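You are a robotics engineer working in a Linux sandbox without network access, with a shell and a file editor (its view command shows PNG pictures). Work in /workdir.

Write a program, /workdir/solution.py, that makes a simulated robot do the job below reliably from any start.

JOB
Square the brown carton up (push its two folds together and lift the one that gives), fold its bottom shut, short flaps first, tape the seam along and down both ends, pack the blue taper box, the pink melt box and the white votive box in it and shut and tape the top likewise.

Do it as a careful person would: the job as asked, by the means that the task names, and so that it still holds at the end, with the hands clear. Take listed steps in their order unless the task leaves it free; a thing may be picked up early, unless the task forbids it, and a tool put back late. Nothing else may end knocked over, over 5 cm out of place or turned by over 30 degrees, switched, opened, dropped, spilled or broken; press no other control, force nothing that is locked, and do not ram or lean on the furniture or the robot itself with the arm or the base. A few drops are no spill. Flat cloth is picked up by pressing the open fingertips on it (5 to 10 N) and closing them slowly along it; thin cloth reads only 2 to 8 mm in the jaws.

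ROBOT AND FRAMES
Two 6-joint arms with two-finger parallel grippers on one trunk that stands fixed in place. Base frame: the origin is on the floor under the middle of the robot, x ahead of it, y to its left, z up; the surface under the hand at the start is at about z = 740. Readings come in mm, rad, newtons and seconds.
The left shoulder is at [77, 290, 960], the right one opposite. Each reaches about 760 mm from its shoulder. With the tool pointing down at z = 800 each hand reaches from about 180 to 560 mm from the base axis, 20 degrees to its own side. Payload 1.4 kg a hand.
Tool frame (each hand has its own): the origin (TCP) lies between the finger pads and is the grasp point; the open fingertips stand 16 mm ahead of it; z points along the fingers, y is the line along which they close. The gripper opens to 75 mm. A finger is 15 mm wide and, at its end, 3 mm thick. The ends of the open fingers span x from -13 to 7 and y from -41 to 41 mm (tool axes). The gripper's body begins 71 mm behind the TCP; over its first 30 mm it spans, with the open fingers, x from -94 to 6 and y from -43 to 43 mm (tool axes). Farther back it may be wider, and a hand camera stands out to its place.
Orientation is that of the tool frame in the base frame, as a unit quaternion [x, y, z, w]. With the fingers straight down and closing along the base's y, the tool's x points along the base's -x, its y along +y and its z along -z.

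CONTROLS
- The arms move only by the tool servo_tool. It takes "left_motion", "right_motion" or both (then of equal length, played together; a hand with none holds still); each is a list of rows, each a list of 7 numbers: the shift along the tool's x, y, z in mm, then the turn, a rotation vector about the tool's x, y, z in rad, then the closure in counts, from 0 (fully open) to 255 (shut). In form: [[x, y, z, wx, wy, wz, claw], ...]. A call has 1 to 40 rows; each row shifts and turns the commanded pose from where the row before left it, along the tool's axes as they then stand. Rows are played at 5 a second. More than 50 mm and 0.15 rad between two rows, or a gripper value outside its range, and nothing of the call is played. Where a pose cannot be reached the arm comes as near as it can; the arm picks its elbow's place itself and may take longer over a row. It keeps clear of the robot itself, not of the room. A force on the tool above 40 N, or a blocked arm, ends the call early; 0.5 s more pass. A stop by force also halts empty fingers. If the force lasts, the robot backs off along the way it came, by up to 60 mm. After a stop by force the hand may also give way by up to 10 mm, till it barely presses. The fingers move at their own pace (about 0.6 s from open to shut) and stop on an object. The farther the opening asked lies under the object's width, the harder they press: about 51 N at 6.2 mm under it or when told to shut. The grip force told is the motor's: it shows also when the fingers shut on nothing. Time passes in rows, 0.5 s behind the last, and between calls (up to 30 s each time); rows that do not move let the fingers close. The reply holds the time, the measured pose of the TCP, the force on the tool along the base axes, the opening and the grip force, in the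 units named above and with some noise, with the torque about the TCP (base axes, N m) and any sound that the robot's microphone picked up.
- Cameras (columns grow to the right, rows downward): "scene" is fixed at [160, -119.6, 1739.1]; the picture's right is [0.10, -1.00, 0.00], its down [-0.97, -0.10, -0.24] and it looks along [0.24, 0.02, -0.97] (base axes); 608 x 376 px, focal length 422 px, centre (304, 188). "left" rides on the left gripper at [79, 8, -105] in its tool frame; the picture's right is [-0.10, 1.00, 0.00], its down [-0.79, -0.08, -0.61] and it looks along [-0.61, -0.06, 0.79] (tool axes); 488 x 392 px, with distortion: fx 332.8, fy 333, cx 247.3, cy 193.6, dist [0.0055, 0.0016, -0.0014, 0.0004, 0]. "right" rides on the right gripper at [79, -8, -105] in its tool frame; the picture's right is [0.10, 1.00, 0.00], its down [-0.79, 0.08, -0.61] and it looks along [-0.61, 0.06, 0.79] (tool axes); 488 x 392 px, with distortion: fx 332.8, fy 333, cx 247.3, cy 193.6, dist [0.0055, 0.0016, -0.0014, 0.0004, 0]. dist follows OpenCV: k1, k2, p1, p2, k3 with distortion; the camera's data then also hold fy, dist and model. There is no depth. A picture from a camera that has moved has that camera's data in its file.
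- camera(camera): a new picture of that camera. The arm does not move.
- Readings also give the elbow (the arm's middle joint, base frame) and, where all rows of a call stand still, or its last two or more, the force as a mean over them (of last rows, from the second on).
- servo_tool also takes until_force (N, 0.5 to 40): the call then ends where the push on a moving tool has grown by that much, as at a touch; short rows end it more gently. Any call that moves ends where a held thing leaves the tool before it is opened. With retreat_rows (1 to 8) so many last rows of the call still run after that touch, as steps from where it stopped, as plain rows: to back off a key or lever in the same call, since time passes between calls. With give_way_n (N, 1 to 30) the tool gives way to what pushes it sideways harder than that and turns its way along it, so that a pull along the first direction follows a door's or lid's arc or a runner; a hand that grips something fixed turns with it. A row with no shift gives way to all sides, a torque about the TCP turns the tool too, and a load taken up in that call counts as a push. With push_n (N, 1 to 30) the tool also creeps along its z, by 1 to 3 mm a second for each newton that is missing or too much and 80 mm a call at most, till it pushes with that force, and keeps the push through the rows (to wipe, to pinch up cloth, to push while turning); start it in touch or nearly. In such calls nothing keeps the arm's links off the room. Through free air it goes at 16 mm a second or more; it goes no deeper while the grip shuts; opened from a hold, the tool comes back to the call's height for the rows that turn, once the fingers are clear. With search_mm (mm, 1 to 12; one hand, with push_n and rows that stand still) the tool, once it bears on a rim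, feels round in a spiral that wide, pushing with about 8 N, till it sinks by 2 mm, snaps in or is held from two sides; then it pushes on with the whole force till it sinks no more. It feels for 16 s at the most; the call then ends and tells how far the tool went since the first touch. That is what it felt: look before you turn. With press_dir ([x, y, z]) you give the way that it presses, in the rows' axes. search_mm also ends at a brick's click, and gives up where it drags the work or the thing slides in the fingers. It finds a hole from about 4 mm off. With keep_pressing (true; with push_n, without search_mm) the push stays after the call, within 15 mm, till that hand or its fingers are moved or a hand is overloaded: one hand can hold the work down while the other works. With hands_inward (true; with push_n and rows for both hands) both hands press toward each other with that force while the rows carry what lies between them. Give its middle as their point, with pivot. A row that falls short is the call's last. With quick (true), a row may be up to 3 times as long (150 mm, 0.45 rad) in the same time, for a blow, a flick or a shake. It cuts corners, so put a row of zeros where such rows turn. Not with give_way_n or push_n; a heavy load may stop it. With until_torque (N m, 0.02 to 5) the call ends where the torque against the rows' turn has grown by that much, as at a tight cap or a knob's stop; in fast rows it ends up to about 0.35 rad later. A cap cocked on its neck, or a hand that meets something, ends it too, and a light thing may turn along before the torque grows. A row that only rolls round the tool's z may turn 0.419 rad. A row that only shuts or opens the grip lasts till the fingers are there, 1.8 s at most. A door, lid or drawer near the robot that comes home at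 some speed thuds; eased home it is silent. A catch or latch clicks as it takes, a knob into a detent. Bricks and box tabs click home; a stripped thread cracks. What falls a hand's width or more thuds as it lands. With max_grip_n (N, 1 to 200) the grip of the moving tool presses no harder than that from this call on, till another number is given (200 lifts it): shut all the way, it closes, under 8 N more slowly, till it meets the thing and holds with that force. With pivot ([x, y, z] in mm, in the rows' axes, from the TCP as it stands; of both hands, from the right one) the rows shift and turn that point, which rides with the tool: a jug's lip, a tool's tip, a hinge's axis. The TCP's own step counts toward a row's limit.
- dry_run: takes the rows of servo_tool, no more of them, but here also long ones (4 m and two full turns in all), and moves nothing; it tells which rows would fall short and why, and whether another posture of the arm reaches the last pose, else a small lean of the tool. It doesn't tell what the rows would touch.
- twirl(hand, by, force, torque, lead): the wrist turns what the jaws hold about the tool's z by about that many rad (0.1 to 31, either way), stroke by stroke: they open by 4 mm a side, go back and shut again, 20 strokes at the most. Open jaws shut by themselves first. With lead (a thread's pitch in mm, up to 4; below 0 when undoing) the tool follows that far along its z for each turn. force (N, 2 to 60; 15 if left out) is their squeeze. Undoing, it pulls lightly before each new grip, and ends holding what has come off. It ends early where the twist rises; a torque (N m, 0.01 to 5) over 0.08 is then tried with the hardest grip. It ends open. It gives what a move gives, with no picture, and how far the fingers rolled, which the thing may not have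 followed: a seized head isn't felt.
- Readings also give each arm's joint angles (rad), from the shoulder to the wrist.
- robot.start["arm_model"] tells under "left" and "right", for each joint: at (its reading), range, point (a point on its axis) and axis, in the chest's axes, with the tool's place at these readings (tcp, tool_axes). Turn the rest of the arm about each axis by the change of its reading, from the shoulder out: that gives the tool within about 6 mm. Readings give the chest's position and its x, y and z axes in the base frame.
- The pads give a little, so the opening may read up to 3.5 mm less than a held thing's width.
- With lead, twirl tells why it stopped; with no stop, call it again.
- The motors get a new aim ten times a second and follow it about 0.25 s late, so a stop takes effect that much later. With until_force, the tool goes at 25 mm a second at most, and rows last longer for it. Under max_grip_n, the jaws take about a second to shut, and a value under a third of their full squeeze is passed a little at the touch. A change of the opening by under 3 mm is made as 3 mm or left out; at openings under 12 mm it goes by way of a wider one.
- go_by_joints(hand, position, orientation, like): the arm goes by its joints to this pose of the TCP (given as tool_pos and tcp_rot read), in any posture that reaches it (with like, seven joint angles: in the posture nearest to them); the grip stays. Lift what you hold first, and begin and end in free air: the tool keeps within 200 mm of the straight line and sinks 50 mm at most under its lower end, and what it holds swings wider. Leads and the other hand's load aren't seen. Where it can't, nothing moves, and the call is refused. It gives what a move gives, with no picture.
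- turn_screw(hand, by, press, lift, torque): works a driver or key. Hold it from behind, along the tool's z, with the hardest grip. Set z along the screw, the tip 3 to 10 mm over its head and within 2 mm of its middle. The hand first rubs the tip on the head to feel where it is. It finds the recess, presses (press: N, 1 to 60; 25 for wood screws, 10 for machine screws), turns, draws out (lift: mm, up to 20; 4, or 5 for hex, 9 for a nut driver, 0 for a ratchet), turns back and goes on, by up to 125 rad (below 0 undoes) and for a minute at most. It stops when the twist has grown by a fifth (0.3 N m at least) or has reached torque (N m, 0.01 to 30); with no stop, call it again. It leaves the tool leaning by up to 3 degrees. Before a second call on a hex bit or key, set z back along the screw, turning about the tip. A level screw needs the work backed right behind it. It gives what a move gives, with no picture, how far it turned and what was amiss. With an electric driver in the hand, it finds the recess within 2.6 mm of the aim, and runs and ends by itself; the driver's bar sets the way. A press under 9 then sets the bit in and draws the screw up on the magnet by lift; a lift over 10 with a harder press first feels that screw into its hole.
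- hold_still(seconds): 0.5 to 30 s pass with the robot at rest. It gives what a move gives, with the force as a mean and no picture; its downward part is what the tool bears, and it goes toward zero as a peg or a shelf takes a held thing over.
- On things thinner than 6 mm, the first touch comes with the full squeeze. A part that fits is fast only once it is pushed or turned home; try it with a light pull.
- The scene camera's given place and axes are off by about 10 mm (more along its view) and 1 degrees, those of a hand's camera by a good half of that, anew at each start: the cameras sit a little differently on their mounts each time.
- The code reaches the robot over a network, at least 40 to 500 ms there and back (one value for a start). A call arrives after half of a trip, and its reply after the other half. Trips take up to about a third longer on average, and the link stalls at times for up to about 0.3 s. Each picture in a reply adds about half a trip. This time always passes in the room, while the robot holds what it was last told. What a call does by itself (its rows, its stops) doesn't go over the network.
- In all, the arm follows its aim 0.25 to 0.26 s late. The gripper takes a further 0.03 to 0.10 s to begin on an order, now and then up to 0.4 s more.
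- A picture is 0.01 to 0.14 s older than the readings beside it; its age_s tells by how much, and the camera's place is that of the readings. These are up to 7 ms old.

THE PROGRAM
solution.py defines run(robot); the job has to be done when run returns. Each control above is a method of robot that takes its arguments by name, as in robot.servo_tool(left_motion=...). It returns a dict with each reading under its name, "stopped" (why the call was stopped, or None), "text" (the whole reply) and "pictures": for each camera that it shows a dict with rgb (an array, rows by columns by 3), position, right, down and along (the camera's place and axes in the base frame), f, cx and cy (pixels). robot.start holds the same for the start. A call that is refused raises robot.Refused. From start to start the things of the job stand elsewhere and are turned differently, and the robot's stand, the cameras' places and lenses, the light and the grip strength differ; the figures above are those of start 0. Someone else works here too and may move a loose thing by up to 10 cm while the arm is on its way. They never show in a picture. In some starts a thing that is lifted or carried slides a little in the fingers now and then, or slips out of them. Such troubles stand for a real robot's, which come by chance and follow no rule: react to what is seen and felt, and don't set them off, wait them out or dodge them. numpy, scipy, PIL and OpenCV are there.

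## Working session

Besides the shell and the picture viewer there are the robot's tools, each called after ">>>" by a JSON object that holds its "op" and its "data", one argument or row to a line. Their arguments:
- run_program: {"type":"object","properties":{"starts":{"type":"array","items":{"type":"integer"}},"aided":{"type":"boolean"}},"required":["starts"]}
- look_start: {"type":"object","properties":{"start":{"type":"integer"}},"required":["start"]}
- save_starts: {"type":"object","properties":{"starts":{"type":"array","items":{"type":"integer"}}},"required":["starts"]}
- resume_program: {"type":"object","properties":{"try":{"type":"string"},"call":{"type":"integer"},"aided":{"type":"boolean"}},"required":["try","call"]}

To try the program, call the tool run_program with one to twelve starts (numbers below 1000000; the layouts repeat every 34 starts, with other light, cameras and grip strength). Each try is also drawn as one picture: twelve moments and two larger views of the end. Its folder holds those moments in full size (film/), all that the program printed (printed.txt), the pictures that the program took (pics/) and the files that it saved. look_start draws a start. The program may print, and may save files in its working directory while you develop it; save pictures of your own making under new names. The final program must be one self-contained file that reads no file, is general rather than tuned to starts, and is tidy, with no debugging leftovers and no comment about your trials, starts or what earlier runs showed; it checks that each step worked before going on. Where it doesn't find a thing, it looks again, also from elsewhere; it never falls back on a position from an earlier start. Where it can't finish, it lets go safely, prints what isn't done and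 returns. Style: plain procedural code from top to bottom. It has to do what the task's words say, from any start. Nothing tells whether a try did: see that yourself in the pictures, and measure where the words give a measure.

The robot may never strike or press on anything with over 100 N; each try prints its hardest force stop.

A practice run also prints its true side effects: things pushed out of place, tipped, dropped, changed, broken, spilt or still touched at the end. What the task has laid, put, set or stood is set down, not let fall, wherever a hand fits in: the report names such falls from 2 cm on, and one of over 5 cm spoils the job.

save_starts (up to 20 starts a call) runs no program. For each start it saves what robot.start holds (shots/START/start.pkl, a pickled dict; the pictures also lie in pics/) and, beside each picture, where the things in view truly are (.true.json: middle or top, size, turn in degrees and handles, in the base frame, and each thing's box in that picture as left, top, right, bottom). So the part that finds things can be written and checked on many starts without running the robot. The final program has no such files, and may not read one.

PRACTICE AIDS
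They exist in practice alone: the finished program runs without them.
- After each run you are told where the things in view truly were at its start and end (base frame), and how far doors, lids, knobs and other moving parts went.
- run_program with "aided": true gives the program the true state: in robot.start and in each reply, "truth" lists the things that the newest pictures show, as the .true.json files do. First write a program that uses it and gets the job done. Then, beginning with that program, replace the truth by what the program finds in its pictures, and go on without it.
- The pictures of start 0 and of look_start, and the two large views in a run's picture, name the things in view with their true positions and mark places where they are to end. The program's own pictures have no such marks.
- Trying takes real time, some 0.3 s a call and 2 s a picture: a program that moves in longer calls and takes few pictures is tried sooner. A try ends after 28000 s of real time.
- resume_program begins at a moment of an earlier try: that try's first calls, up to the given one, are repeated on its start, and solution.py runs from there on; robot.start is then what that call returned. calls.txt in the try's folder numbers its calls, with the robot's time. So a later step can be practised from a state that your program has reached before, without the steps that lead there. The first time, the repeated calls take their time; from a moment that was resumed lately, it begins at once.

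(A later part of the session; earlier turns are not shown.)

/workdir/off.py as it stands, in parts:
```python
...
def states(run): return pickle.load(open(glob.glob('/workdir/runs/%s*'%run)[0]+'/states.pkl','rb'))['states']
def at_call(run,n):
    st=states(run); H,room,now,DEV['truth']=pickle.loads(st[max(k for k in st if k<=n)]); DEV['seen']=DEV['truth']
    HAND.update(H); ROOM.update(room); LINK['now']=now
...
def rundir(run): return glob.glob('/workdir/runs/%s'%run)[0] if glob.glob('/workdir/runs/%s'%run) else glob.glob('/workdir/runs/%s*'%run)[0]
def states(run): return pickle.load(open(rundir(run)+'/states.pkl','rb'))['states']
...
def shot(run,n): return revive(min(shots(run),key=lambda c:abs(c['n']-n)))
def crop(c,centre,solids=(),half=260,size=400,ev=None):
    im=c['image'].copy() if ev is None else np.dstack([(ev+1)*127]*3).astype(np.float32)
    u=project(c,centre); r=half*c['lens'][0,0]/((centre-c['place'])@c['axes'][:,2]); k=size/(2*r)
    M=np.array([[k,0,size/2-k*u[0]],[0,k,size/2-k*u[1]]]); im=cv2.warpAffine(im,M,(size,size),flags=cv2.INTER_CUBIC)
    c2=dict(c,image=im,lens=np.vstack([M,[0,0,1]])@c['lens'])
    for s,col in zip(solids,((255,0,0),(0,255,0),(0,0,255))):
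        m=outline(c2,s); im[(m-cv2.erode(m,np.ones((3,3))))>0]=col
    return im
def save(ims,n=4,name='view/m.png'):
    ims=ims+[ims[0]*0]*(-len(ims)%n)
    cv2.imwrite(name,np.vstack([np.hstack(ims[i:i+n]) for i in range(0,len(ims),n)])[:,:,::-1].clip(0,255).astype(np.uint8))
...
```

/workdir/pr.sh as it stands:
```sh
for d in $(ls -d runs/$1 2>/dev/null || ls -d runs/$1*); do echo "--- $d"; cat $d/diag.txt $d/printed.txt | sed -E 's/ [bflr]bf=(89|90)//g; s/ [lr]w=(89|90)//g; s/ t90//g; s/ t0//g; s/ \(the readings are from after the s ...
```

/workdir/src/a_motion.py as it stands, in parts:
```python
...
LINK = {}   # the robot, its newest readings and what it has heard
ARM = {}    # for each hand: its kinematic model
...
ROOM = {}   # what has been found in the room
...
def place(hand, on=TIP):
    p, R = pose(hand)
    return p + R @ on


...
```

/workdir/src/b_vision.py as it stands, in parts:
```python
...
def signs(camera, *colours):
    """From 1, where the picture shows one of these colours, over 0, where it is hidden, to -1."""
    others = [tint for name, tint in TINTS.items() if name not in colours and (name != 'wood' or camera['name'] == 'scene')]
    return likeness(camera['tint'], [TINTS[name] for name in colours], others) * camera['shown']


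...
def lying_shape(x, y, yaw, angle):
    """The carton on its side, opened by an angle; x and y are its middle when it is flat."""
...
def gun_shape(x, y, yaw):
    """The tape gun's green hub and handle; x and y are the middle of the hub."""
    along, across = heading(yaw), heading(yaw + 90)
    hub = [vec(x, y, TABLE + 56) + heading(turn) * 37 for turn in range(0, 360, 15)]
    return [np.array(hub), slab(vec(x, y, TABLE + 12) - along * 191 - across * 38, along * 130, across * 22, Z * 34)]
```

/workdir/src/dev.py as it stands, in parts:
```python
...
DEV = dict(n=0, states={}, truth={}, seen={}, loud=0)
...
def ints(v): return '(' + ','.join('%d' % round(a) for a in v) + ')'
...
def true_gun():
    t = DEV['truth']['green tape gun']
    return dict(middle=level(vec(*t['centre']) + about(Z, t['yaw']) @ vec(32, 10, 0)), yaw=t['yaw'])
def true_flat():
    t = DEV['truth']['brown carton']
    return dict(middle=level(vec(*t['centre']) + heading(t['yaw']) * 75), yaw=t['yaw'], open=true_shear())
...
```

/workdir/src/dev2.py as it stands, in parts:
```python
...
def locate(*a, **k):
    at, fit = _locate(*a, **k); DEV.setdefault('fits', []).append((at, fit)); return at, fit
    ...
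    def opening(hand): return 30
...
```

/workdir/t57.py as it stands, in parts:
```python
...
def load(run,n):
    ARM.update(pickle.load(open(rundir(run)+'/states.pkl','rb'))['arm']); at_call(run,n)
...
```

```bash
cd /workdir && G='contents' W=210 sh pr.sh 098 | grep -v "^---" | awk 'NR%1==0' | grep "'w'" | grep "'p'" | cut -c1-200; python t86.py '098*' | cut -c1-220
```

```text
    contents [('b', '(-2,-7,747,774,2,0)'), ('p', '(361,480,740,774,41,0)'), ('w', '(101,265,740,780,41,0)')] (411,-15) 50
    contents [('b', '(-2,-7,747,774,2,0)'), ('p', '(-41,7,773,808,-89,0)'), ('w', '(101,265,740,780,41,0)')] (411,-15) 50
    contents [('b', '(-2,-7,747,773,2,0)'), ('p', '(-50,5,773,807,-84,0)'), ('w', '(6,3,773,813,-88,0)')] (411,-15) 50
    contents [('b', '(-8,-10,747,773,1,0)'), ('p', '(216,351,740,774,38,0)'), ('w', '(109,267,740,780,38,0)')] (410,-12) 52
    contents [('b', '(-8,-10,747,773,1,0)'), ('p', '(-43,6,773,807,-89,0)'), ('w', '(109,267,740,780,38,0)')] (410,-12) 52
    contents [('b', '(-7,-9,747,773,1,0)'), ('p', '(-54,4,773,807,-85,0)'), ('w', '(2,2,773,813,-89,0)')] (410,-13) 52
    contents [('b', '(-2,-5,747,774,0,0)'), ('p', '(451,514,740,774,39,0)'), ('w', '(198,309,740,780,38,0)')] (420,-12) 51
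    contents [('b', '(-1,-5,747,774,0,0)'), ('p', '(-43,13,773,808,-89,0)'), ('w', '(199,309,740,780,38,0)')] (419,-12) 51
    contents [('b', '(-2,-6,747,773,0,0)'), ('p', '(-54,11,773,808,-85,0)'), ('w', '(3,-2,773,814,-90,0)')] (419,-12) 51
    contents [('b', '(-8,-7,747,773,1,0)'), ('p', '(-41,5,773,808,-89,0)'), ('w', '(419,407,740,780,41,0)')] (415,-19) 51
    contents [('b', '(-8,-7,747,773,1,0)'), ('p', '(-53,3,773,807,-87,0)'), ('w', '(1,-2,773,813,87,0)')] (415,-19) 51
    contents [('b', '(-2,-7,747,773,2,0)'), ('p', '(-46,4,773,808,-89,0)'), ('w', '(498,446,740,780,40,0)')] (446,-8) 51
    contents [('b', '(-2,-7,747,773,2,0)'), ('p', '(-57,2,773,807,-83,0)'), ('w', '(2,1,773,813,-89,0)')] (446,-8) 51
    contents [('b', '(-1,-1,747,773,1,0)'), ('p', '(252,322,740,774,40,0)'), ('w', '(135,233,740,780,40,0)')] (409,-18) 51
    contents [('b', '(-1,-1,747,773,1,0)'), ('p', '(-41,10,773,807,-89,0)'), ('w', '(135,233,740,780,40,0)')] (409,-18) 51
    contents [('b', '(-1,-1,747,773,1,0)'), ('p', '(-53,6,773,807,-84,0)'), ('w', '(4,1,773,813,-89,0)')] (409,-18) 51
    contents [('b', '(2,-5,747,773,1,0)'), ('p', '(292,266,740,774,41,0)'), ('w', '(175,168,740,780,42,0)')] (423,-20) 49
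    contents [('b', '(1,-6,747,773,0,0)'), ('p', '(-48,11,773,807,-90,0)'), ('w', '(175,168,740,780,42,0)')] (423,-20) 49
    contents [('b', '(1,-6,747,773,0,0)'), ('p', '(-59,10,773,807,-84,0)'), ('w', '(-1,6,773,813,-89,0)')] (423,-20) 49
    contents [('b', '(-3,-10,747,774,0,0)'), ('p', '(282,362,740,774,39,0)'), ('w', '(164,273,740,780,39,0)')] (420,-21) 52
    contents [('b', '(-3,-10,747,774,0,0)'), ('p', '(-46,11,773,808,-90,0)'), ('w', '(164,273,740,780,39,0)')] (420,-21) 52
    contents [('b', '(-3,-10,747,773,0,0)'), ('p', '(-58,6,773,807,-86,0)'), ('w', '(-1,0,773,813,-89,0)')] (420,-21) 52
    contents [('b', '(-4,-2,747,774,2,0)'), ('p', '(233,328,740,774,40,0)'), ('w', '(125,241,740,780,39,0)')] (417,-17) 51
    contents [('b', '(-3,-3,747,774,2,0)'), ('p', '(-43,11,773,808,89,0)'), ('w', '(125,240,740,780,39,0)')] (416,-17) 51
    contents [('b', '(-3,-3,747,773,3,0)'), ('p', '(-53,9,773,808,-85,0)'), ('w', '(2,4,773,814,-89,0)')] (416,-17) 51
098_start102 grip 52 
    T#295 z -44 -4 -4 0 t90 ....rrr.r.r..rr....rrrrr.....rrrs.....
    T#595 z 0 -2 -2 2 t91 ...r...rrr.r..rr....rrrrrr.....rrr..s.
098_start103 grip 60 
    T#274 z -43 1 1 4 t91 .......r.r.r.rrr....rrrrr.r.....rrr..s
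    T#577 z 4 1 1 5 t91 ....rrrrr....rr....rrrrr.r.....rrr..s.
098_start107 grip 61 
    T#262 z -46 -2 -2 1 t90 .......rrr.r..rr....rrrrr.r.....rrrs..
    T#564 z 0 -1 -2 0 t91 ....rsrr....rr....rrrrr..r.....rrr..s.
    T#627 z 0 -2 -2 0 t91 ....rsrr.r..rr....rrrrr..r....rrr..s..
    T#687 z 0 -1 -1 1 t90 ....rsrr.r..rr....rrrrr..r.....rrr..s.
    T#748 z 1 -1 -1 1 t90 ...r...rrr.r..rr....rrrr....r..r..rr..
098_start110 grip 53 
    T#261 z -48 0 -1 3 t91 .......rrr..r.rr....rr..r..r.....rrr..
    T#564 z -2 -3 -4 -1 t91 ....rr.r.r.rrr....rrrr.r.......rrr..s.
098_start124 grip 55 
    T#279 z -43 -1 -1 -2 t95 .......rr..r....r....rrr.r.........s..
    T#343 z 0 -4 -3 1 t90 .......rrr...rrr..r.rrrr..rr.....rrrs.
    T#669 z -44 -3 -3 1 t90 ..r....srr.r..rr....rrrrr..r..r..rr.s.
    T#733 z 0 -2 -2 2 t90 ....rrrr.r..rr....rrrr.r......rrrs....
098_start128 grip 61 
    T#290 z -42 0 1 6 t90 ....rr..rr..rrr....rrr.rr.....rrrs....
    T#590 z 1 0 0 5 t91 ....rrrr.r..rr....rrrrr.r.....rrr..s..
098_start131 grip 58 
    T#302 z -45 -2 -3 4 t90 .......rrr.r..rr....rrrr.r..r....rrrs.
    T#605 z 0 -2 -2 4 t90 ....rrrr..r..rr....rrrrrr....r..rr..s.
098_start133 grip 51 
    T#266 z -48 -3 -3 4 t91 .......rr..r..rr....rrrr.r..r....rrr..
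098_start135 grip 56 
    T#279 z -45 0 0 -1 t90 .....rrrr.r..rr....rrrrr......r..rr..s
    T#595 z 1 0 0 -1 t90 ....rrrr.r..rr....rrrrrr....r..rrs.s..
```

```bash
cd /workdir && W=200 sh pr.sh 098_start109 | head -40; sed -n 20,50p runs/098_start109/calls.txt | cut -c1-150
```

```text
--- runs/098_start109
 #3 2s == 0 calibrate the arms and cameras [17:25] root(474,-61,742) y-79
#5 s flat  (488,-135,-79,2) err(-8,14,1,0) fit(31,100)
#36 s flat  (488,-135,-79,2) err(-8,14,0,0) fit(32,100)
 #37 103s == 1 find the things [17:27] root(474,-61,742) y-79
#39 s flat  (488,-135,-79,2) err(2,1,0,0) fit(49,100)
#40 s box  blue (721,151,238) err(2,0,0) fit(84,100)
#41 s box  pink (411,109,187) err(2,2,0) fit(100,100)
#42 s box  white (558,176,142) err(2,2,0) fit(100,92)
#43 s gun  (543,-430,6) err(5,0,1) fit(82,83)
 #45 108s == 2 put a box aside [17:27] root(474,-61,742) y-79
#47 l box  pink (411,109,187) err(0,4,-1) fit(100,100)
#54 l box NOT FOUND at(376,165,26) fit(-4,95)
#56 s box  pink (373,163,215) err(4,8,12) fit(40,97)
#58 l box NOT FOUND at(380,175,36) fit(13,84)
#60 s box  pink (373,163,215) err(4,8,12) fit(40,98)
#62 l box NOT FOUND at(380,177,35) fit(18,83)
#64 s box  pink (373,163,215) err(4,8,12) fit(40,98)
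#66 l box NOT FOUND at(382,173,39) fit(14,84)
#68 s box  pink (373,163,215) err(4,8,12) fit(40,97)
#70 l box NOT FOUND at(382,174,38) fit(16,84)
#72 s box  pink (373,163,215) err(4,8,12) fit(39,97)
#74 l box NOT FOUND at(382,174,38) fit(15,84)
#76 s box  pink (373,163,215) err(4,8,12) fit(40,97)
#78 l box NOT FOUND at(380,174,40) fit(14,85)
#80 s box  pink (373,163,215) err(4,8,9) fit(43,97)
#82 l box NOT FOUND at(381,174,38) fit(14,84)
#84 s box  pink (373,163,215) err(6,5,0) fit(40,97)
#86 l box NOT FOUND at(380,176,35) fit(19,84)
#88 s box  pink (373,163,215) err(4,8,12) fit(40,97)
#90 l box NOT FOUND at(382,173,39) fit(14,84)
#92 s box  pink (373,163,215) err(4,8,12) fit(40,98)
#94 l box NOT FOUND at(382,172,38) fit(15,84)
#96 s box  pink (373,163,215) err(4,8,12) fit(40,98)
!! #96 put a box aside: the pink box could not be picked up put_aside:1545 take_box:1312
  root(474,-61,742) y-79
#100 l box NOT FOUND at(380,173,41) fit(14,86)
#102 s box  pink (373,163,215) err(4,8,12) fit(40,97)
#104 l box NOT FOUND at(380,176,38) fit(17,84)
#106 s box  pink (373,163,215) err(4,8,12) fit(39,98)
20 50.3 s servo_tool
21 60.0 s servo_tool
22 62.0 s servo_tool
23 62.1 s camera
24 65.2 s servo_tool
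25 65.3 s camera
26 68.3 s servo_tool
27 68.4 s camera
28 77.2 s servo_tool
29 80.0 s servo_tool
30 80.2 s camera
31 83.4 s servo_tool
32 83.5 s camera
33 86.5 s servo_tool
34 86.6 s camera
35 93.0 s servo_tool
36 93.1 s camera
37 103.9 s hold_still
38 105.3 s servo_tool
39 105.4 s camera
40 106.0 s camera
41 106.4 s camera
42 106.7 s camera
43 107.0 s camera
44 107.6 s camera
45 108.9 s hold_still
46 113.9 s servo_tool
47 114.0 s camera
48 116.2 s servo_tool
49 117.6 s servo_tool
50 122.4 s servo_tool
```

```bash
cd /workdir && W=200 sh pr.sh 098_start125 | sed -n '/== 14/,/#376/p' | head -50; W=200 sh pr.sh 098_start129 | sed -n '/== 5/,/#200/p' | head -50
```

```text
 #269 712s == 14 tape the bottom [17:41] root(500,-17,866) y145 bbf=46 fbf=48 lbf=91 lw=87
#271 s gun  (443,-430,6) err(3,-6,-14) fit(39,56)
#273 r gun  (443,-430,6) err(0,0,-1) fit(71,76)
#284 s gun  (426,-418,70) err(0,-1,-68) fit(39,55)
#286 r gun  (426,-418,70) err(-2,6,-1) fit(72,95)
#297 s gun  (424,-420,69) err(0,-1,-69) fit(39,55)
#299 r gun  (424,-420,69) err(-2,6,0) fit(77,95)
#310 s gun  (427,-422,68) err(0,-1,-70) fit(38,57)
#312 r gun  (427,-422,68) err(-3,6,0) fit(69,95)
!! #321 tape the bottom: the tape gun could not be shifted tape:1632 ready_gun:1619 shift_gun:1614
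  root(500,-17,866) y145 bbf=46 lbf=91 lw=87
#326 s gun  (430,-420,68) err(0,-1,-67) fit(39,56)
#328 r gun  (430,-420,68) err(-3,6,0) fit(72,94)
#339 s gun  (424,-420,70) err(0,-1,-70) fit(39,54)
#341 r gun  (424,-420,70) err(-3,6,-1) fit(77,94)
#352 s gun  (424,-425,70) err(0,-1,-75) fit(38,57)
#354 r gun  (424,-425,70) err(-4,6,-1) fit(69,95)
#365 s gun  (425,-423,69) err(1,-1,-71) fit(39,56)
#367 r gun  (425,-423,69) err(-2,6,-1) fit(70,96)
!! #376 tape the bottom: the tape gun could not be shifted tape:1632 ready_gun:1619 shift_gun:1614
 #601 1397s == 14 GAVE UP [17:55] root(500,-17,866) y145
GAVE UP at 14 tape the bottom the tape gun could not be shifted [3, 14, 14, 14, 14, 14, 14]
 #84 199s == 5 square the carton up [17:30] root(419,-142,742) y-98
#86 s lying  (409,-216,-98,2) err(1,2,1,0) fit(62,100)
#95 s lying  (466,-138,-93,2) err(0,3,0,2) fit(58,100)
#121 s lying  (474,-129,-91,54) err(1,1,0,2) fit(55,85)
!! #121 square the carton up: the carton did not stay open open_carton:1565
  root(475,-54,742) y-91
#124 s lying  (474,-129,-91,54) err(1,2,1,2) fit(54,85)
#140 s lying  (478,-126,-90,89) err(59,63,92,-66) fit(35,73)
!! #140 square the carton up: the carton did not stay open open_carton:1565
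  root(478,-51,742) y-90
#143 s lying  (478,-126,-90,89) err(60,63,92,-66) fit(35,73)
#153 s lying  (399,-114,-140,18) err(-2,3,0,2) fit(61,98)
#163 s lying  (469,-128,-93,17) err(0,3,0,3) fit(52,100)
#180 s lying  (471,-129,-93,18) err(-1,3,0,3) fit(52,100)
!! #180 square the carton up: the carton did not stay open open_carton:1565
  root(475,-54,742) y-93
#183 s lying  (471,-129,-93,18) err(-1,3,0,3) fit(52,100)
#200 s lying  (473,-131,-93,18) err(0,3,0,2) fit(53,100)
 #323 923s == 5 GAVE UP [17:46] root(484,-62,742) y-93
GAVE UP at 5 square the carton up the carton did not stay open [5, 5, 5, 5, 5, 5, 5, 5, 5, 5]
```

```bash
cd /workdir && W=200 sh pr.sh 098_start133 | sed -n '/== 19/,/#551/p' | head -60; cat t83.py; cat off.py
```

```text
 #424 1188s == 19 turn the carton round [17:51] root(357,24,793) y52 lw=87 rw=87
#426 s standing  (420,-21,52,3,844) err(-5,-2,0,-1) true(0,0,0,-1) fit(69,100)
#435 s standing  (420,-84,126,3,844) err(-6,-1,-1,-1) true(0,0,-1,-1) fit(62,100)
 #436 1228s == 20 fold the near short top flap [17:52] root(360,-132,793) y126
#437 s standing  (420,-84,126,3,844) err(-6,0,-1,-1) true(0,0,-1,-1) fit(63,100)
 #451 1259s == 21 crease that flap [17:53] root(358,-128,792) y125 lw=87 rtf=75 rw=87
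#453 s standing  (419,-81,125,3,842) err(-6,-1,0,-1) true(0,76,-1,-1) fit(62,100)
 #468 1300s == 22 make room for the far flap [17:54] root(357,-125,792) y124 lw=87 rtf=89 rw=87
#470 s standing  (419,-79,124,3,842) err(-6,-1,0,0) true(0,89,-1,-1) fit(62,100)
 #480 1332s == 23 fold the far short top flap [17:55] root(356,-121,792) y123 lw=87 rtf=89 rw=87
#482 s standing  (418,-76,123,3,842) err(-5,-1,0,0) true(-1,89,-1,-1) fit(62,100)
 #497 1375s == 24 crease that flap [17:56] root(356,-121,792) y123 ltf=64 lw=87 rtf=89 rw=87
#499 s standing  (418,-76,123,3,842) err(-5,0,0,0) true(65,89,-1,-1) fit(63,100)
!! #513 crease that flap: the flap at the far end did not give crease_short:1580 crease_flap:1209
  root(358,-125,792) y124 ltf=68 lw=87 rtf=88 rw=87
#518 s standing  (420,-79,124,3,842) err(-6,-1,-1,0) true(68,89,-1,-1) fit(63,100)
!! #532 crease that flap: the flap at the far end did not give crease_short:1580 crease_flap:1209
  root(360,-128,792) y124 ltf=68 lw=87 rtf=88 rw=87
#537 s standing  (422,-82,124,3,842) err(-6,0,0,0) true(68,89,-1,-1) fit(63,100)
!! #551 crease that flap: the flap at the far end did not give crease_short:1580 crease_flap:1209
exec(open('off.py').read())
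import sys
run=sys.argv[1]; hand=sys.argv[2]; a0,b0=map(int,sys.argv[3:5])
old=pickle.load(open(rundir(run)+'/states.pkl','rb')); w=old.get('where') or {}
print('--',run)
for n,s in sorted(old['states'].items()):
    if not a0<=n<=b0: continue
    at_call(run,n); ARM.update(old['arm']); c=ROOM['carton']; a,b=sides(c); B=np.array([a,b,Z]); t=true_carton(); o=place(hand)-top_of(t); up=t['rim']<900
    g=HAND[hand]['goal']; e=place(hand)-g[0]-g[1]@TIP
    box=' '.join(k[0]+ints((*(B@(vec(*v['centre'])-t['middle']))[:2],v['foot_top_z'][1]-t['rim'],wrap(v['yaw']-t['yaw'],180))) for k,v in sorted(DEV['truth'].items()) if k.endswith(' box')) if os.environ.get('B') else ''
    print(n,w.get(n,'')[:5]+w.get(n,'')[-4:],'tip',ints(B@o),'e',ints(B@e),'w%d'%opening(hand),'carton',ints((*(B@(t['middle']-c['middle']))[:2],t['yaw']-c['yaw'])),'t',DEV['truth']['brown carton']['tilt'],'flaps',ints([ang('%s %s flap'%(k,'top' if up else 'bottom')) or 0 for k in('left','right','front','back')]),'F',ints(B@LINK['now'][hand+'_ft_force']),'z',ints(100*B@pose(hand)[1][:,2]),box)
"""offline use of the sources"""
import pickle,glob,os

for f in sorted(glob.glob('/workdir/src/[a-d]_*.py'))+['/workdir/src/dev.py','/workdir/src/dev2.py']: exec(open(f).read())
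class Rb:
    start=pickle.load(open('/workdir/shots/18/start.pkl','rb')); Refused=KeyError
    def go_by_joints(**k): return dict(text='')
begin(Rb)
def states(run): return pickle.load(open(glob.glob('/workdir/runs/%s*'%run)[0]+'/states.pkl','rb'))['states']
def at_call(run,n):
    st=states(run); H,room,now,DEV['truth']=pickle.loads(st[max(k for k in st if k<=n)]); DEV['seen']=DEV['truth']
    HAND.update(H); ROOM.update(room); LINK['now']=now
say=print
def rundir(run): return glob.glob('/workdir/runs/%s'%run)[0] if glob.glob('/workdir/runs/%s'%run) else glob.glob('/workdir/runs/%s*'%run)[0]
def states(run): return pickle.load(open(rundir(run)+'/states.pkl','rb'))['states']
def shots(run): return pickle.load(open(rundir(run)+'/shots.pkl','rb'))
def revive(c):
    a=cv2.imdecode(c['png'],cv2.IMREAD_UNCHANGED); c=dict(c,image=a[...,:3].astype(np.float32),shown=a[...,3]); c['tint']=tints(c)
    DEV['truth']=c['truth']; DEV['seen']={k:c['truth'][k] for k in c['seen']}; ROOM.clear(); ROOM.update(pickle.loads(c['room'])); return c
def shot(run,n): return revive(min(shots(run),key=lambda c:abs(c['n']-n)))
def crop(c,centre,solids=(),half=260,size=400,ev=None):
    im=c['image'].copy() if ev is None else np.dstack([(ev+1)*127]*3).astype(np.float32)
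    u=project(c,centre); r=half*c['lens'][0,0]/((centre-c['place'])@c['axes'][:,2]); k=size/(2*r)
    M=np.array([[k,0,size/2-k*u[0]],[0,k,size/2-k*u[1]]]); im=cv2.warpAffine(im,M,(size,size),flags=cv2.INTER_CUBIC)
    c2=dict(c,image=im,lens=np.vstack([M,[0,0,1]])@c['lens'])
    for s,col in zip(solids,((255,0,0),(0,255,0),(0,0,255))):
        m=outline(c2,s); im[(m-cv2.erode(m,np.ones((3,3))))>0]=col
    return im
def save(ims,n=4,name='view/m.png'):
    ims=ims+[ims[0]*0]*(-len(ims)%n)
    cv2.imwrite(name,np.vstack([np.hstack(ims[i:i+n]) for i in range(0,len(ims),n)])[:,:,::-1].clip(0,255).astype(np.uint8))
def label(im,t): cv2.putText(im,str(t),(4,16),0,0.55,(255,255,0),2); return im
```

```bash
cd /workdir && cat > t89.py <<'EOF'
exec(open('off.py').read())
import sys
run=sys.argv[1]; a0,b0=map(int,sys.argv[2:4]); key=sys.argv[4]
old=pickle.load(open(rundir(run)+'/states.pkl','rb')); w=old.get('where') or {}
for n,s in sorted(old['states'].items()):
    if not a0<=n<=b0: continue
    at_call(run,n); ARM.update(old['arm'])
    t=[v for k,v in DEV['truth'].items() if key in k and (k.endswith('box') or k.endswith('gun'))][0]
    h='right' if key=='gun' else 'left'
    print(n,w.get(n),'%.1f'%LINK['now']['time_s'],'tip',ints(place(h)),'w%.0f'%opening(h),'F',ints(LINK['now'][h+'_ft_force']),'thing',ints(t['centre']),t['yaw'],t['tilt'])
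EOF
python t89.py 098_start109 45 56 pink; python t89.py 098_start125 58 70 pink;  python t89.py 098_start125 58 70 white | head -3; B=1 python t83.py 098_start133 right 470 513
```

```text
45 mark:1819 108.9 tip (63,610,1023) w0 F (1,2,1) thing (411,109,757) 7.0 0
46 take_box:1293 113.9 tip (362,97,860) w75 F (-2,1,2) thing (411,109,757) 7.0 0
47 shoot:517 113.9 tip (362,97,860) w75 F (-2,1,2) thing (411,109,757) 7.0 0
48 take_box:1300 116.2 tip (411,115,798) w75 F (-1,-1,2) thing (386,153,757) 4.0 0
49 take_box:1301 117.6 tip (408,113,768) w75 F (2,-1,11) thing (377,166,757) 4.0 0
52 lift_off:398 125.7 tip (413,112,826) w75 F (-1,1,-2) thing (373,163,766) 35.0 90
53 take_box:1293 127.6 tip (351,106,855) w75 F (5,-3,0) thing (373,163,766) 35.0 90
54 shoot:517 127.6 tip (351,106,855) w75 F (5,-3,0) thing (373,163,766) 35.0 90
55 park:510 133.6 tip (60,596,1024) w75 F (0,2,2) thing (373,163,766) 35.0 90
56 shoot:517 133.6 tip (60,596,1024) w75 F (0,2,2) thing (373,163,766) 35.0 90
58 take_box:1300 150.1 tip (540,229,802) w75 F (-5,0,1) thing (538,227,757) 14.0 0
59 take_box:1301 151.9 tip (535,228,753) w75 F (1,-2,2) thing (538,227,757) 14.0 0
63 anchor:263 158.6 tip (535,227,822) w0 F (-1,-1,0) thing (540,227,757) 15.0 0
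66 lift_off:398 163.4 tip (535,227,932) w0 F (6,-1,1) thing (540,227,757) 15.0 0
67 park:510 168.6 tip (51,599,1028) w0 F (0,3,2) thing (540,227,757) 15.0 0
68 take_box:1293 173.7 tip (474,208,853) w75 F (-8,2,-1) thing (540,227,757) 15.0 0
69 shoot:517 173.7 tip (474,208,853) w75 F (-8,2,-1) thing (540,227,757) 15.0 0
70 take_box:1300 176.5 tip (533,229,796) w75 F (-9,1,0) thing (540,227,757) 15.0 0
58 take_box:1300 150.1 tip (540,229,802) w75 F (-5,0,1) thing (541,98,760) -38.0 0
59 take_box:1301 151.9 tip (535,228,753) w75 F (1,-2,2) thing (541,98,760) -38.0 0
63 anchor:263 158.6 tip (535,227,822) w0 F (-1,-1,0) thing (541,98,760) -38.0 0
-- 098_start133
470 shoot:517 tip (-186,631,187) e (-1,0,4) w50 carton (-1,-7,-1) t 90 flaps (0,89,-1,-1) F (-3,3,3) z (-24,25,-94) b(-3,-9,-70,2) p(-56,7,-36,-86) w(2,1,-30,-88)
471 shove1222 tip (-54,43,95) e (3,1,-3) w0 carton (-3,-6,0) t 90 flaps (0,89,-1,-1) F (-1,9,-3) z (-26,5,-96) b(-3,-9,-70,2) p(-56,6,-36,-86) w(2,1,-30,-88)
472 shove1223 tip (-91,38,-7) e (-1,-2,1) w0 carton (-3,-6,0) t 90 flaps (0,89,-1,-1) F (2,0,1) z (-47,6,-88) b(-3,-9,-70,2) p(-56,6,-36,-86) w(2,1,-30,-88)
473 shove1224 tip (-98,38,-49) e (-3,-1,2) w0 carton (-3,-6,0) t 90 flaps (0,89,-1,-1) F (2,-1,2) z (-47,7,-88) b(-3,-9,-70,2) p(-56,6,-36,-86) w(2,1,-30,-88)
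474 shove1227 tip (-87,43,-47) e (-3,4,2) w20 carton (-5,-4,2) t 90 flaps (0,89,-1,-1) F (-1,-5,0) z (-42,7,-91) b(-1,-10,-70,0) p(-40,6,-30,85) w(8,1,-30,85)
475 shove1227 tip (-72,40,-39) e (-1,1,5) w44 carton (-8,-4,2) t 90 flaps (0,89,-1,-1) F (-2,2,-3) z (-36,7,-93) b(2,-11,-70,0) p(-22,3,-36,78) w(26,-5,-30,78)
476 shove1227 tip (-58,47,-35) e (-3,5,5) w74 carton (-10,-6,1) t 90 flaps (-2,89,-1,-1) F (-2,0,0) z (-35,9,-93) b(4,-9,-70,1) p(0,3,-28,66) w(49,-8,-30,66)
477 shove1227 tip (-38,47,-38) e (5,4,3) w69 carton (0,-7,-1) t 90 flaps (-1,89,-1,-1) F (-1,7,-2) z (-4,9,-99) b(-6,-8,-70,3) p(6,1,-36,62) w(55,-11,-30,62)
478 shove1228 tip (-53,42,100) e (-4,-2,3) w0 carton (0,-7,-1) t 90 flaps (-1,89,-1,-1) F (0,-3,-1) z (-10,3,-99) b(-6,-8,-70,3) p(6,1,-36,62) w(55,-11,-30,62)
479 shoot:517 tip (-53,42,100) e (-4,-2,3) w0 carton (0,-7,-1) t 90 flaps (-1,89,-1,-1) F (0,-3,-1) z (-10,3,-99) b(1,-11,-70,0) p(6,1,-36,62) w(55,-11,-30,62)
480 mark:1819 tip (-54,41,103) e (-4,-2,5) w0 carton (0,-7,-1) t 90 flaps (-1,89,-1,-1) F (0,-3,0) z (-10,3,-100) b(1,-11,-70,0) p(6,1,-36,62) w(55,-11,-30,62)
481 park::510 tip (-203,630,187) e (-1,1,3) w0 carton (0,-7,-1) t 90 flaps (-1,89,-1,-1) F (-3,3,3) z (-24,24,-94) b(1,-11,-70,0) p(6,1,-36,62) w(55,-11,-30,62)
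482 shoot:517 tip (-203,630,187) e (-1,1,3) w0 carton (0,-7,-1) t 90 flaps (-1,89,-1,-1) F (-3,3,3) z (-24,24,-94) b(1,-11,-70,0) p(6,1,-36,62) w(55,-11,-30,62)
484 fold_1155 tip (-143,-1,107) e (-1,-4,2) w0 carton (-2,-5,0) t 90 flaps (-1,89,-1,-1) F (-1,7,-1) z (-60,-3,-80) b(1,-11,-70,0) p(6,1,-36,62) w(55,-10,-30,62)
485 fold_1156 tip (-143,2,82) e (-1,-1,1) w0 carton (-2,-5,0) t 90 flaps (-1,89,-1,-1) F (0,0,2) z (-60,-2,-80) b(1,-11,-70,0) p(6,1,-36,62) w(55,-10,-30,62)
486 fold_1158 tip (-130,4,65) e (3,0,-6) w0 carton (-2,-5,0) t 90 flaps (0,89,-1,-1) F (-1,-2,6) z (-58,-1,-81) b(1,-11,-70,0) p(6,1,-36,62) w(55,-10,-30,62)
487 fold_1158 tip (-115,5,65) e (0,1,-5) w0 carton (-2,-5,0) t 90 flaps (11,89,-1,-1) F (-2,-5,7) z (-59,-2,-80) b(1,-11,-70,0) p(6,1,-36,62) w(55,-10,-30,62)
488 fold_1158 tip (-98,7,59) e (-1,2,-4) w0 carton (-2,-5,0) t 90 flaps (25,89,-1,-1) F (-4,5,5) z (-60,-1,-80) b(1,-11,-70,0) p(6,1,-36,62) w(55,-10,-30,62)
489 fold_1158 tip (-72,9,39) e (10,3,-14) w0 carton (-2,-5,0) t 90 flaps (50,89,-1,-1) F (-2,5,5) z (-56,-1,-83) b(1,-11,-70,0) p(6,1,-36,62) w(55,-10,-30,62)
490 fold_1158 tip (-63,10,27) e (7,3,-12) w0 carton (-2,-5,0) t 90 flaps (63,89,-1,-1) F (0,0,5) z (-57,0,-82) b(1,-11,-70,0) p(6,1,-36,62) w(55,-10,-30,62)
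491 fold_1158 tip (-60,10,11) e (1,3,-12) w0 carton (-2,-5,0) t 90 flaps (76,89,-1,-1) F (1,0,5) z (-60,-1,-80) b(1,-11,-70,0) p(6,1,-36,62) w(55,-10,-30,62)
492 fold_1167 tip (-65,10,-5) e (-5,0,-10) w0 carton (-2,-5,0) t 90 flaps (94,89,-1,-1) F (1,-5,4) z (-54,-1,-84) b(1,-11,-70,0) p(6,1,-36,62) w(55,-10,-30,62)
493 fold_1167 tip (-59,12,-22) e (2,2,-19) w0 carton (-2,-5,0) t 90 flaps (111,89,-1,-1) F (2,-7,3) z (-39,0,-92) b(1,-11,-70,0) p(6,1,-36,62) w(55,-10,-30,62)
494 fold_1167 tip (-59,13,-25) e (1,2,-12) w0 carton (-2,-5,0) t 90 flaps (114,89,-1,-1) F (2,-3,7) z (-32,-1,-95) b(1,-11,-70,0) p(6,1,-36,62) w(55,-10,-30,62)
495 fold_1167 tip (-59,12,-24) e (1,2,-5) w0 carton (-2,-5,0) t 90 flaps (114,89,-1,-1) F (3,-4,9) z (-25,-1,-97) b(1,-11,-70,0) p(6,1,-36,62) w(55,-10,-30,62)
496 fold_1169 tip (-81,6,104) e (-3,-3,2) w0 carton (-2,-5,0) t 90 flaps (65,89,-1,-1) F (0,0,-3) z (-26,-2,-97) b(1,-11,-70,0) p(6,1,-36,62) w(55,-10,-30,62)
497 mark:1819 tip (-81,8,104) e (-3,-1,2) w0 carton (-2,-5,0) t 90 flaps (65,89,-1,-1) F (1,1,-4) z (-25,-1,-97) b(1,-11,-70,0) p(6,1,-36,62) w(55,-10,-30,62)
498 park::510 tip (-220,623,187) e (-5,-1,4) w0 carton (-2,-5,0) t 90 flaps (65,89,-1,-1) F (-3,2,3) z (-26,24,-94) b(1,-11,-70,0) p(6,1,-36,62) w(55,-10,-30,62)
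499 shoot:517 tip (-220,623,187) e (-5,-1,4) w0 carton (-2,-5,0) t 90 flaps (65,89,-1,-1) F (-3,2,3) z (-26,24,-94) b(1,-11,-70,0) p(6,1,-36,62) w(55,-10,-30,62)
500 creas1199 tip (-89,45,95) e (1,-2,3) w57 carton (-3,-5,0) t 90 flaps (65,89,-1,-1) F (1,9,-4) z (-1,5,-100) b(1,-11,-70,0) p(6,1,-36,62) w(55,-10,-30,62)
501 creas1200 tip (-90,47,49) e (0,0,2) w57 carton (-3,-5,0) t 90 flaps (65,89,-1,-1) F (1,0,1) z (0,9,-100) b(1,-11,-70,0) p(6,1,-36,62) w(55,-10,-30,62)
502 creas1202 tip (-92,46,21) e (-2,-2,-4) w57 carton (-3,-5,0) t 90 flaps (65,89,-1,-1) F (0,0,2) z (0,8,-100) b(1,-11,-70,0) p(6,1,-36,62) w(55,-10,-30,62)
503 creas1202 tip (-88,48,-6) e (2,0,-11) w57 carton (-3,-5,0) t 90 flaps (92,89,-1,-1) F (1,-1,4) z (1,8,-100) b(1,-11,-70,0) p(6,1,-36,62) w(55,-10,-30,62)
504 creas1202 tip (-90,47,-25) e (0,0,-10) w57 carton (-3,-5,0) t 90 flaps (114,89,-1,-1) F (-1,-2,7) z (-1,8,-100) b(1,-11,-70,0) p(6,1,-36,62) w(55,-10,-30,62)
505 creas1202 tip (-86,48,-26) e (1,0,7) w49 carton (-4,-5,1) t 90 flaps (114,89,-1,-1) F (-2,-3,16) z (0,8,-100) b(1,-10,-70,0) p(5,2,-36,61) w(55,-8,-30,61)
506 creas1202 tip (-85,48,-27) e (1,0,20) w47 carton (-4,-5,1) t 90 flaps (114,89,-1,-1) F (0,-5,21) z (0,7,-100) b(1,-10,-70,0) p(5,2,-36,61) w(55,-8,-30,61)
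507 creas1205 tip (-89,49,-27) e (2,1,22) w47 carton (-4,-5,1) t 90 flaps (114,89,-1,-1) F (3,5,16) z (0,8,-100) b(1,-10,-70,0) p(5,2,-36,61) w(55,-8,-30,61)
508 creas1205 tip (-90,49,-26) e (6,1,23) w45 carton (-4,-5,1) t 90 flaps (114,89,-1,-1) F (3,2,15) z (2,10,-100) b(1,-10,-70,0) p(5,2,-36,61) w(55,-8,-30,61)
509 creas1208 tip (-87,47,-24) e (3,0,23) w45 carton (-4,-5,1) t 90 flaps (114,89,-1,-1) F (-1,-6,10) z (2,8,-100) b(1,-10,-70,0) p(5,2,-36,61) w(55,-8,-30,61)
510 creas1208 tip (-87,48,-23) e (1,0,10) w45 carton (-4,-5,1) t 90 flaps (114,89,-1,-1) F (-2,0,2) z (2,8,-100) b(1,-10,-70,0) p(5,2,-36,61) w(55,-8,-30,61)
511 creas1208 tip (-85,48,-12) e (1,2,1) w50 carton (-6,-4,1) t 90 flaps (103,89,-1,-1) F (0,0,-1) z (1,9,-100) b(1,-10,-70,0) p(6,2,-36,62) w(55,-9,-30,62)
512 creas1208 tip (-88,46,28) e (-1,0,1) w52 carton (-6,-4,1) t 90 flaps (68,89,-1,-1) F (0,0,-3) z (0,9,-100) b(1,-10,-70,0) p(6,2,-36,62) w(55,-9,-30,62)
513 creas1208 tip (-89,44,99) e (-2,-2,2) w52 carton (-6,-4,1) t 90 flaps (68,89,-1,-1) F (1,0,-3) z (-1,3,-100) b(1,-10,-70,0) p(6,2,-36,62) w(55,-9,-30,62)
```

```bash
cd /workdir && cat t80.py | head -20; python t80.py 098_start129 96 121; python t80.py 098_start129 124 140;  python t80.py 098_start129 163 180
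```

```text
exec(open('off.py').read())
import sys
run=sys.argv[1]; a0,b0=map(int,sys.argv[2:4])
old=pickle.load(open(rundir(run)+'/states.pkl','rb')); w=old.get('where') or {}
print('--',run)
for n,s in sorted(old['states'].items()):
    if not a0<=n<=b0 or not w.get(n,'').startswith(('square_up','pin_lower')): continue
    at_call(run,n); ARM.update(old['arm']); t=true_flat(); r,a=heading(t['yaw']),heading(t['yaw']+90); B=np.array([r,a,Z])
    edge=t['middle']-r*60-a*(DEPTH/2+FLAP); crease=t['middle']+r*35
    out='%d %s'%(n,w[n][:3]+w[n][-4:])
    for h,o in(('left',edge),('right',crease)):
        g=HAND[h]['goal']; out+=' %s%s e%s F%s'%(h[0].upper(),np.round(B@(place(h)-o),1),ints(B@(place(h)-g[0]-g[1]@TIP)),ints(B@LINK['now'][h+'_ft_force']))
    print(out,'open %d'%t['open'],'flap',ang('front bottom flap'),ints([*t['middle'][:2],t['yaw']]),DEV['truth']['brown carton']['tilt'])
-- 098_start129
96 pin:975 L[ -3.4 -23.6  49.1] e(0,-3,-1) F(0,0,2) R[ 442.  -435.4  283.7] e(-2,-2,-2) F(3,-1,1) open 2 flap 0.1 (466,-138,-93) 0
97 pin:976 L[ -3.3 -22.8  48.7] e(0,-3,-1) F(0,-1,2) R[-95.3  40.6  70.8] e(-7,-4,-4) F(-1,1,2) open 2 flap 0.1 (466,-138,-93) 0
98 pin:977 L[ -6.  -19.4  13.5] e(-3,1,0) F(1,0,2) R[-86.5  41.3  12. ] e(2,-3,-6) F(0,0,1) open 2 flap 0.1 (466,-138,-93) 0
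99 pin:978 L[ -8.3 -22.3  -3.8] e(-5,-2,-4) F(0,0,12) R[-84.6  41.9   8.5] e(4,-3,-1) F(-1,-2,22) open 2 flap 0.1 (466,-138,-93) 0
100 pin:982 L[ -5.6 -15.2   1.3] e(-2,-2,-3) F(-3,-2,1) R[-84.6  41.9   8.5] e(4,-3,-1) F(0,-3,22) open 2 flap 0.1 (466,-138,-93) 0
101 pin:983 L[-1.8 -6.2  6.7] e(2,1,2) F(-3,-2,2) R[-84.6  41.9   8.5] e(4,-3,-1) F(0,-2,21) open 2 flap 0.1 (466,-138,-93) 0
102 pin:984 L[-1.7 -0.5  6.4] e(2,-11,2) F(-5,-8,5) R[-84.6  42.1   8.4] e(4,-3,-1) F(1,-2,20) open 2 flap -0.0 (466,-138,-93) 0
103 pin:986 L[-3.  -1.5 -1.3] e(0,-8,-2) F(1,-4,15) R[-84.6  42.3   8.4] e(4,-2,-1) F(0,-2,21) open 2 flap -0.1 (466,-138,-93) 0
105 squ1013 L[-3.1 -1.5 -1.2] e(0,-8,-1) F(0,-4,14) R[166.6 -56.3  42. ] e(0,-1,-3) F(1,1,2) open 2 flap -0.1 (466,-138,-93) 0
106 squ1014 L[-3.1 -1.5 -1.2] e(0,-8,-1) F(0,-4,15) R[165.9 -59.3   5.9] e(-1,-4,-6) F(0,0,1) open 2 flap -0.1 (466,-138,-93) 0
107 squ1016 L[-3.  -1.4 -1.2] e(0,-8,-1) F(1,-4,15) R[164.9 -58.9  -4.7] e(0,-4,-3) F(2,-1,4) open 2 flap -0.1 (466,-138,-93) 0
108 squ1017 L[-3.7 -1.6 -1.1] e(-2,-6,-1) F(1,-2,14) R[143.  -54.7  -0.7] e(-1,7,-1) F(6,5,-3) open 2 flap -0.1 (469,-134,-92) 0
109 squ1020 L[-3.2 -2.2 -1.2] e(-3,-6,-1) F(1,-4,14) R[136.9 -56.5  39.3] e(-1,6,-1) F(5,0,-4) open 14 flap -0.1 (470,-133,-92) 0
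110 squ1024 L[-3.1 -3.5 -2.5] e(-3,-7,-3) F(-2,-3,19) R[122.  -56.6  75.5] e(14,7,-3) F(7,1,-1) open 29 flap -0.0 (470,-133,-92) 0
111 squ1024 L[-2.7 -3.7 -2.4] e(-2,-7,-3) F(-4,-4,19) R[ 78.8 -61.4 119.4] e(7,4,11) F(7,1,4) open 54 flap 2.1 (470,-133,-92) 2
112 squ1024 L[-2.7 -3.7 -2.4] e(-2,-7,-3) F(-6,-4,20) R[ 24.2 -63.3 143.3] e(-6,3,16) F(4,4,4) open 78 flap 2.9 (470,-133,-92) 3
113 squ1024 L[-2.7 -3.6 -2.4] e(-2,-7,-3) F(-4,-4,20) R[-23.7 -70.5 144.3] e(-8,-4,13) F(3,5,2) open 96 flap 5.1 (470,-133,-92) 5
114 squ1024 L[-2.7 -3.3 -2.4] e(-2,-7,-3) F(-3,-3,18) R[-93.1 -66.4 123.1] e(-13,-1,15) F(0,1,6) open 124 flap 2.9 (470,-133,-92) 3
115 squ1024 L[-3.3 -4.  -2.5] e(-4,-5,-3) F(-2,-1,18) R[-116.2  -61.3  106.2] e(0,5,40) F(15,-2,18) open 135 flap -0.0 (474,-130,-91) 0
116 squ1027 L[-2.2 -3.8 -2.5] e(-4,-5,-3) F(-2,-3,20) R[ 84.2 -63.5 115. ] e(1,6,14) F(2,-4,7) open 52 flap 0.8 (474,-129,-91) 1
117 squ1029 L[-2.1 -3.8 -2.5] e(-4,-5,-3) F(-2,-4,19) R[144.6 -63.1 173. ] e(1,3,-2) F(-3,-5,-1) open 53 flap -0.1 (474,-129,-91) 0
118 squ1031 L[-60.1 -27.6  90.7] e(3,2,3) F(4,1,-2) R[143.9 -66.8 174.4] e(0,-1,-1) F(-3,-5,-1) open 53 flap -0.1 (474,-129,-91) 0
-- 098_start129
125 pin:968 L[  0.6 -29.   49.6] e(1,-4,0) F(1,0,3) R[ 437.1 -457.9  284.1] e(-1,-1,-2) F(3,0,2) open 53 flap -0.1 (474,-129,-91) 0
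126 pin:969 L[-0.1  7.9 21.5] e(0,2,1) F(-4,-2,2) R[ 437.1 -457.9  284. ] e(-1,-1,-2) F(2,-1,2) open 53 flap -0.1 (474,-129,-91) 0
127 pin:970 L[-5.2  5.6 -1.9] e(-4,-7,-5) F(-2,-4,15) R[ 436.1 -457.9  284. ] e(-1,-1,-2) F(3,-1,2) open 53 flap -0.1 (474,-130,-91) 0
128 squ1013 L[-5.1  5.7 -2. ] e(-3,-7,-6) F(-2,-4,16) R[ 91.4 -56.8 164.1] e(-3,-1,-1) F(-2,-5,-1) open 53 flap -0.1 (474,-130,-91) 0
129 squ1014 L[-5.1  5.7 -2. ] e(-3,-7,-5) F(-2,-4,16) R[ 95.  -56.2 114.6] e(0,0,-5) F(0,2,2) open 53 flap -0.1 (474,-130,-91) 0
130 squ1024 L[-5.   5.4 -2.4] e(-3,-8,-6) F(-4,-5,20) R[ 68.3 -55.7 110.6] e(-5,1,3) F(1,1,2) open 59 flap -0.1 (474,-130,-91) 0
131 squ1024 L[-5.   5.5 -2.5] e(-3,-8,-6) F(-4,-5,21) R[ 27.2 -57.6 129.4] e(-5,1,2) F(2,7,-1) open 78 flap -0.1 (474,-130,-91) 0
132 squ1024 L[-4.9  5.6 -2.5] e(-3,-7,-6) F(-4,-6,20) R[-19.  -59.8 133.4] e(-5,1,2) F(2,6,0) open 98 flap -0.1 (474,-130,-91) 0
133 squ1024 L[-4.8  4.7 -2.5] e(-3,-7,-6) F(-4,-5,20) R[-80.4 -61.8 109.9] e(-2,1,2) F(3,0,2) open 125 flap -0.1 (475,-130,-91) 0
134 squ1024 L[-4.5  5.5 -2.5] e(-5,-5,-6) F(-5,-3,21) R[-99.4 -61.2  94.8] e(14,3,29) F(15,-4,18) open 135 flap -0.1 (477,-126,-90) 0
135 squ1027 L[-4.4  4.6 -2.4] e(-5,-5,-6) F(-5,-5,22) R[ 86.5 -59.9  99.9] e(1,2,-1) F(-2,-6,1) open 89 flap -0.1 (478,-126,-90) 0
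136 squ1029 L[-4.3  4.7 -2.4] e(-5,-5,-6) F(-6,-4,21) R[147.7 -56.8 157.7] e(1,3,-2) F(-2,-5,-1) open 89 flap -0.1 (478,-126,-90) 0
137 squ1031 L[-63.3 -20.4  91.7] e(1,3,4) F(4,0,-1) R[147.2 -60.2 159.1] e(1,0,-1) F(-4,-6,0) open 89 flap -0.1 (478,-126,-90) 0
-- 098_start129
164 pin:968 L[ -4.4 -28.7  47.5] e(-1,-4,-2) F(1,0,2) R[ 459.1 -435.5  286.3] e(5,0,0) F(3,0,3) open 17 flap 0.0 (469,-128,-93) 0
165 pin:969 L[-3.2  6.  20.5] e(0,0,1) F(-4,-3,2) R[ 459.  -435.5  286.3] e(5,0,0) F(3,0,1) open 17 flap 0.0 (469,-128,-93) 0
166 pin:970 L[-9.3  3.7 -1.8] e(-5,-8,-5) F(-2,-3,15) R[ 458.  -436.6  286.2] e(5,0,0) F(3,0,2) open 17 flap -0.1 (470,-129,-93) 0
167 squ1013 L[-9.2  3.9 -2. ] e(-5,-8,-6) F(-3,-5,17) R[154.2 -54.5  90.8] e(-4,3,-2) F(-1,0,2) open 17 flap -0.1 (470,-129,-93) 0
168 squ1014 L[-9.2  3.9 -2. ] e(-5,-8,-6) F(-3,-4,18) R[158.8 -55.2  45.9] e(1,2,-2) F(-1,0,2) open 17 flap -0.1 (470,-129,-93) 0
169 squ1024 L[-9.   3.5 -3. ] e(-5,-9,-6) F(-6,-7,22) R[ 99.9 -60.   82. ] e(-8,-1,3) F(0,0,-2) open 17 flap -0.1 (470,-129,-93) 0
170 squ1024 L[-8.6  3.5 -2.9] e(-4,-9,-6) F(-7,-8,21) R[ 66.2 -58.6 111. ] e(-5,2,3) F(1,2,-1) open 17 flap -0.1 (470,-129,-93) 0
171 squ1024 L[-8.5  3.6 -2.8] e(-4,-8,-6) F(-7,-8,21) R[ 24.7 -60.2 130. ] e(-5,2,3) F(2,5,-1) open 17 flap -0.1 (470,-129,-93) 0
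172 squ1024 L[-8.5  3.7 -2.8] e(-4,-8,-6) F(-6,-7,21) R[-19.1 -62.1 133.4] e(-3,1,2) F(1,6,-2) open 17 flap -0.1 (470,-129,-93) 0
173 squ1024 L[-8.6  3.6 -2.8] e(-4,-8,-6) F(-6,-7,22) R[-84.2 -60.9 109.5] e(-4,2,1) F(0,0,2) open 17 flap -0.1 (470,-129,-93) 0
174 squ1024 L[-8.4  2.7 -2.8] e(-4,-8,-6) F(-6,-6,21) R[-122.5  -62.    68.1] e(-4,2,2) F(1,0,1) open 17 flap -0.1 (471,-129,-93) 0
175 squ1027 L[-8.2  2.9 -2.8] e(-4,-8,-6) F(-6,-7,21) R[ 83.3 -56.9  98.1] e(3,4,-3) F(-1,-2,0) open 17 flap -0.1 (471,-129,-93) 0
176 squ1029 L[-8.3  2.9 -2.8] e(-4,-8,-6) F(-6,-7,21) R[145.5 -52.7 156.2] e(2,4,-2) F(-1,0,-3) open 17 flap -0.1 (471,-129,-93) 0
177 squ1031 L[-64.9 -24.1  91.6] e(3,1,4) F(4,1,-1) R[145.2 -56.1 158.1] e(2,1,0) F(0,0,-2) open 17 flap -0.1 (471,-129,-93) 0
```

```bash
cd /workdir && cat > t90.py <<'EOF'
exec(open('off.py').read())
ims=[]
for n in (121,140):
    c=shot('098_start129',n); t=true_flat(); ev=signs(c,'card','orange'); flat=ROOM['flat']; print(flat,t)
    for angle in (4,40,65,88):
        at,fit=locate(c,ev,lying_shape,(*flat['middle'][:2],flat['yaw'],angle),110,range(-24,25,6),(30,),0.5); print(angle,at,np.round(fit,2))
    s=[lying_shape(*t['middle'][:2],t['yaw'],t['open'])]
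    ims+=[crop(c,t['middle']+Z*50,s,300),crop(c,t['middle']+Z*50,s,300,ev=ev)]
c=shot('098_start125',284); t=true_gun(); s=[gun_shape(*t['middle'][:2],t['yaw'])]; ev=signs(c,'green')
ims+=[crop(c,t['middle'],s,250),crop(c,t['middle'],s,250,ev=ev)]
c=shot('098_start125',271); t=true_gun(); s=[gun_shape(*t['middle'][:2],t['yaw'])]; ev=signs(c,'green')
ims+=[crop(c,t['middle'],s,250),crop(c,t['middle'],s,250,ev=ev)]
save(ims); print(c['place'])
EOF
python t90.py
```

```text
{'middle': array([ 466. , -134.5,  740. ]), 'yaw': np.float64(-93.00000000000001), 'open': np.float64(3.5)} {'middle': array([ 473.7, -129. ,  740. ]), 'yaw': -91.0, 'open': 53.5}
4 [ 501. -125.  -90.  -10.] [    0.5     0.3 62473.9]
40 [ 474.5 -127.5  -90.6   55. ] [    0.5     0.8 76810.7]
65 [ 474.5 -127.5  -90.6   55.5] [    0.6     0.8 76832.3]
88 [ 474.5 -127.   -90.6   55. ] [    0.5     0.8 76705.6]
{'middle': array([ 474.5, -127. ,  740. ]), 'yaw': np.float64(-90.30000000000003), 'open': np.float64(55.0)} {'middle': array([ 478., -126.,  740.]), 'yaw': -90.0, 'open': 89.0}
4 [537.  -63.    1.8  23. ] [    0.3     0.7 56299.6]
40 [ 478.  -119.5  -90.    88.5] [    0.4     0.7 53203.1]
65 [ 523.  -122.   -90.3   89. ] [    0.5     0.4 50528. ]
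88 [ 478.  -119.5  -90.    88.5] [    0.4     0.7 53532.6]
[ 288.4 -755.3 1359. ]
```

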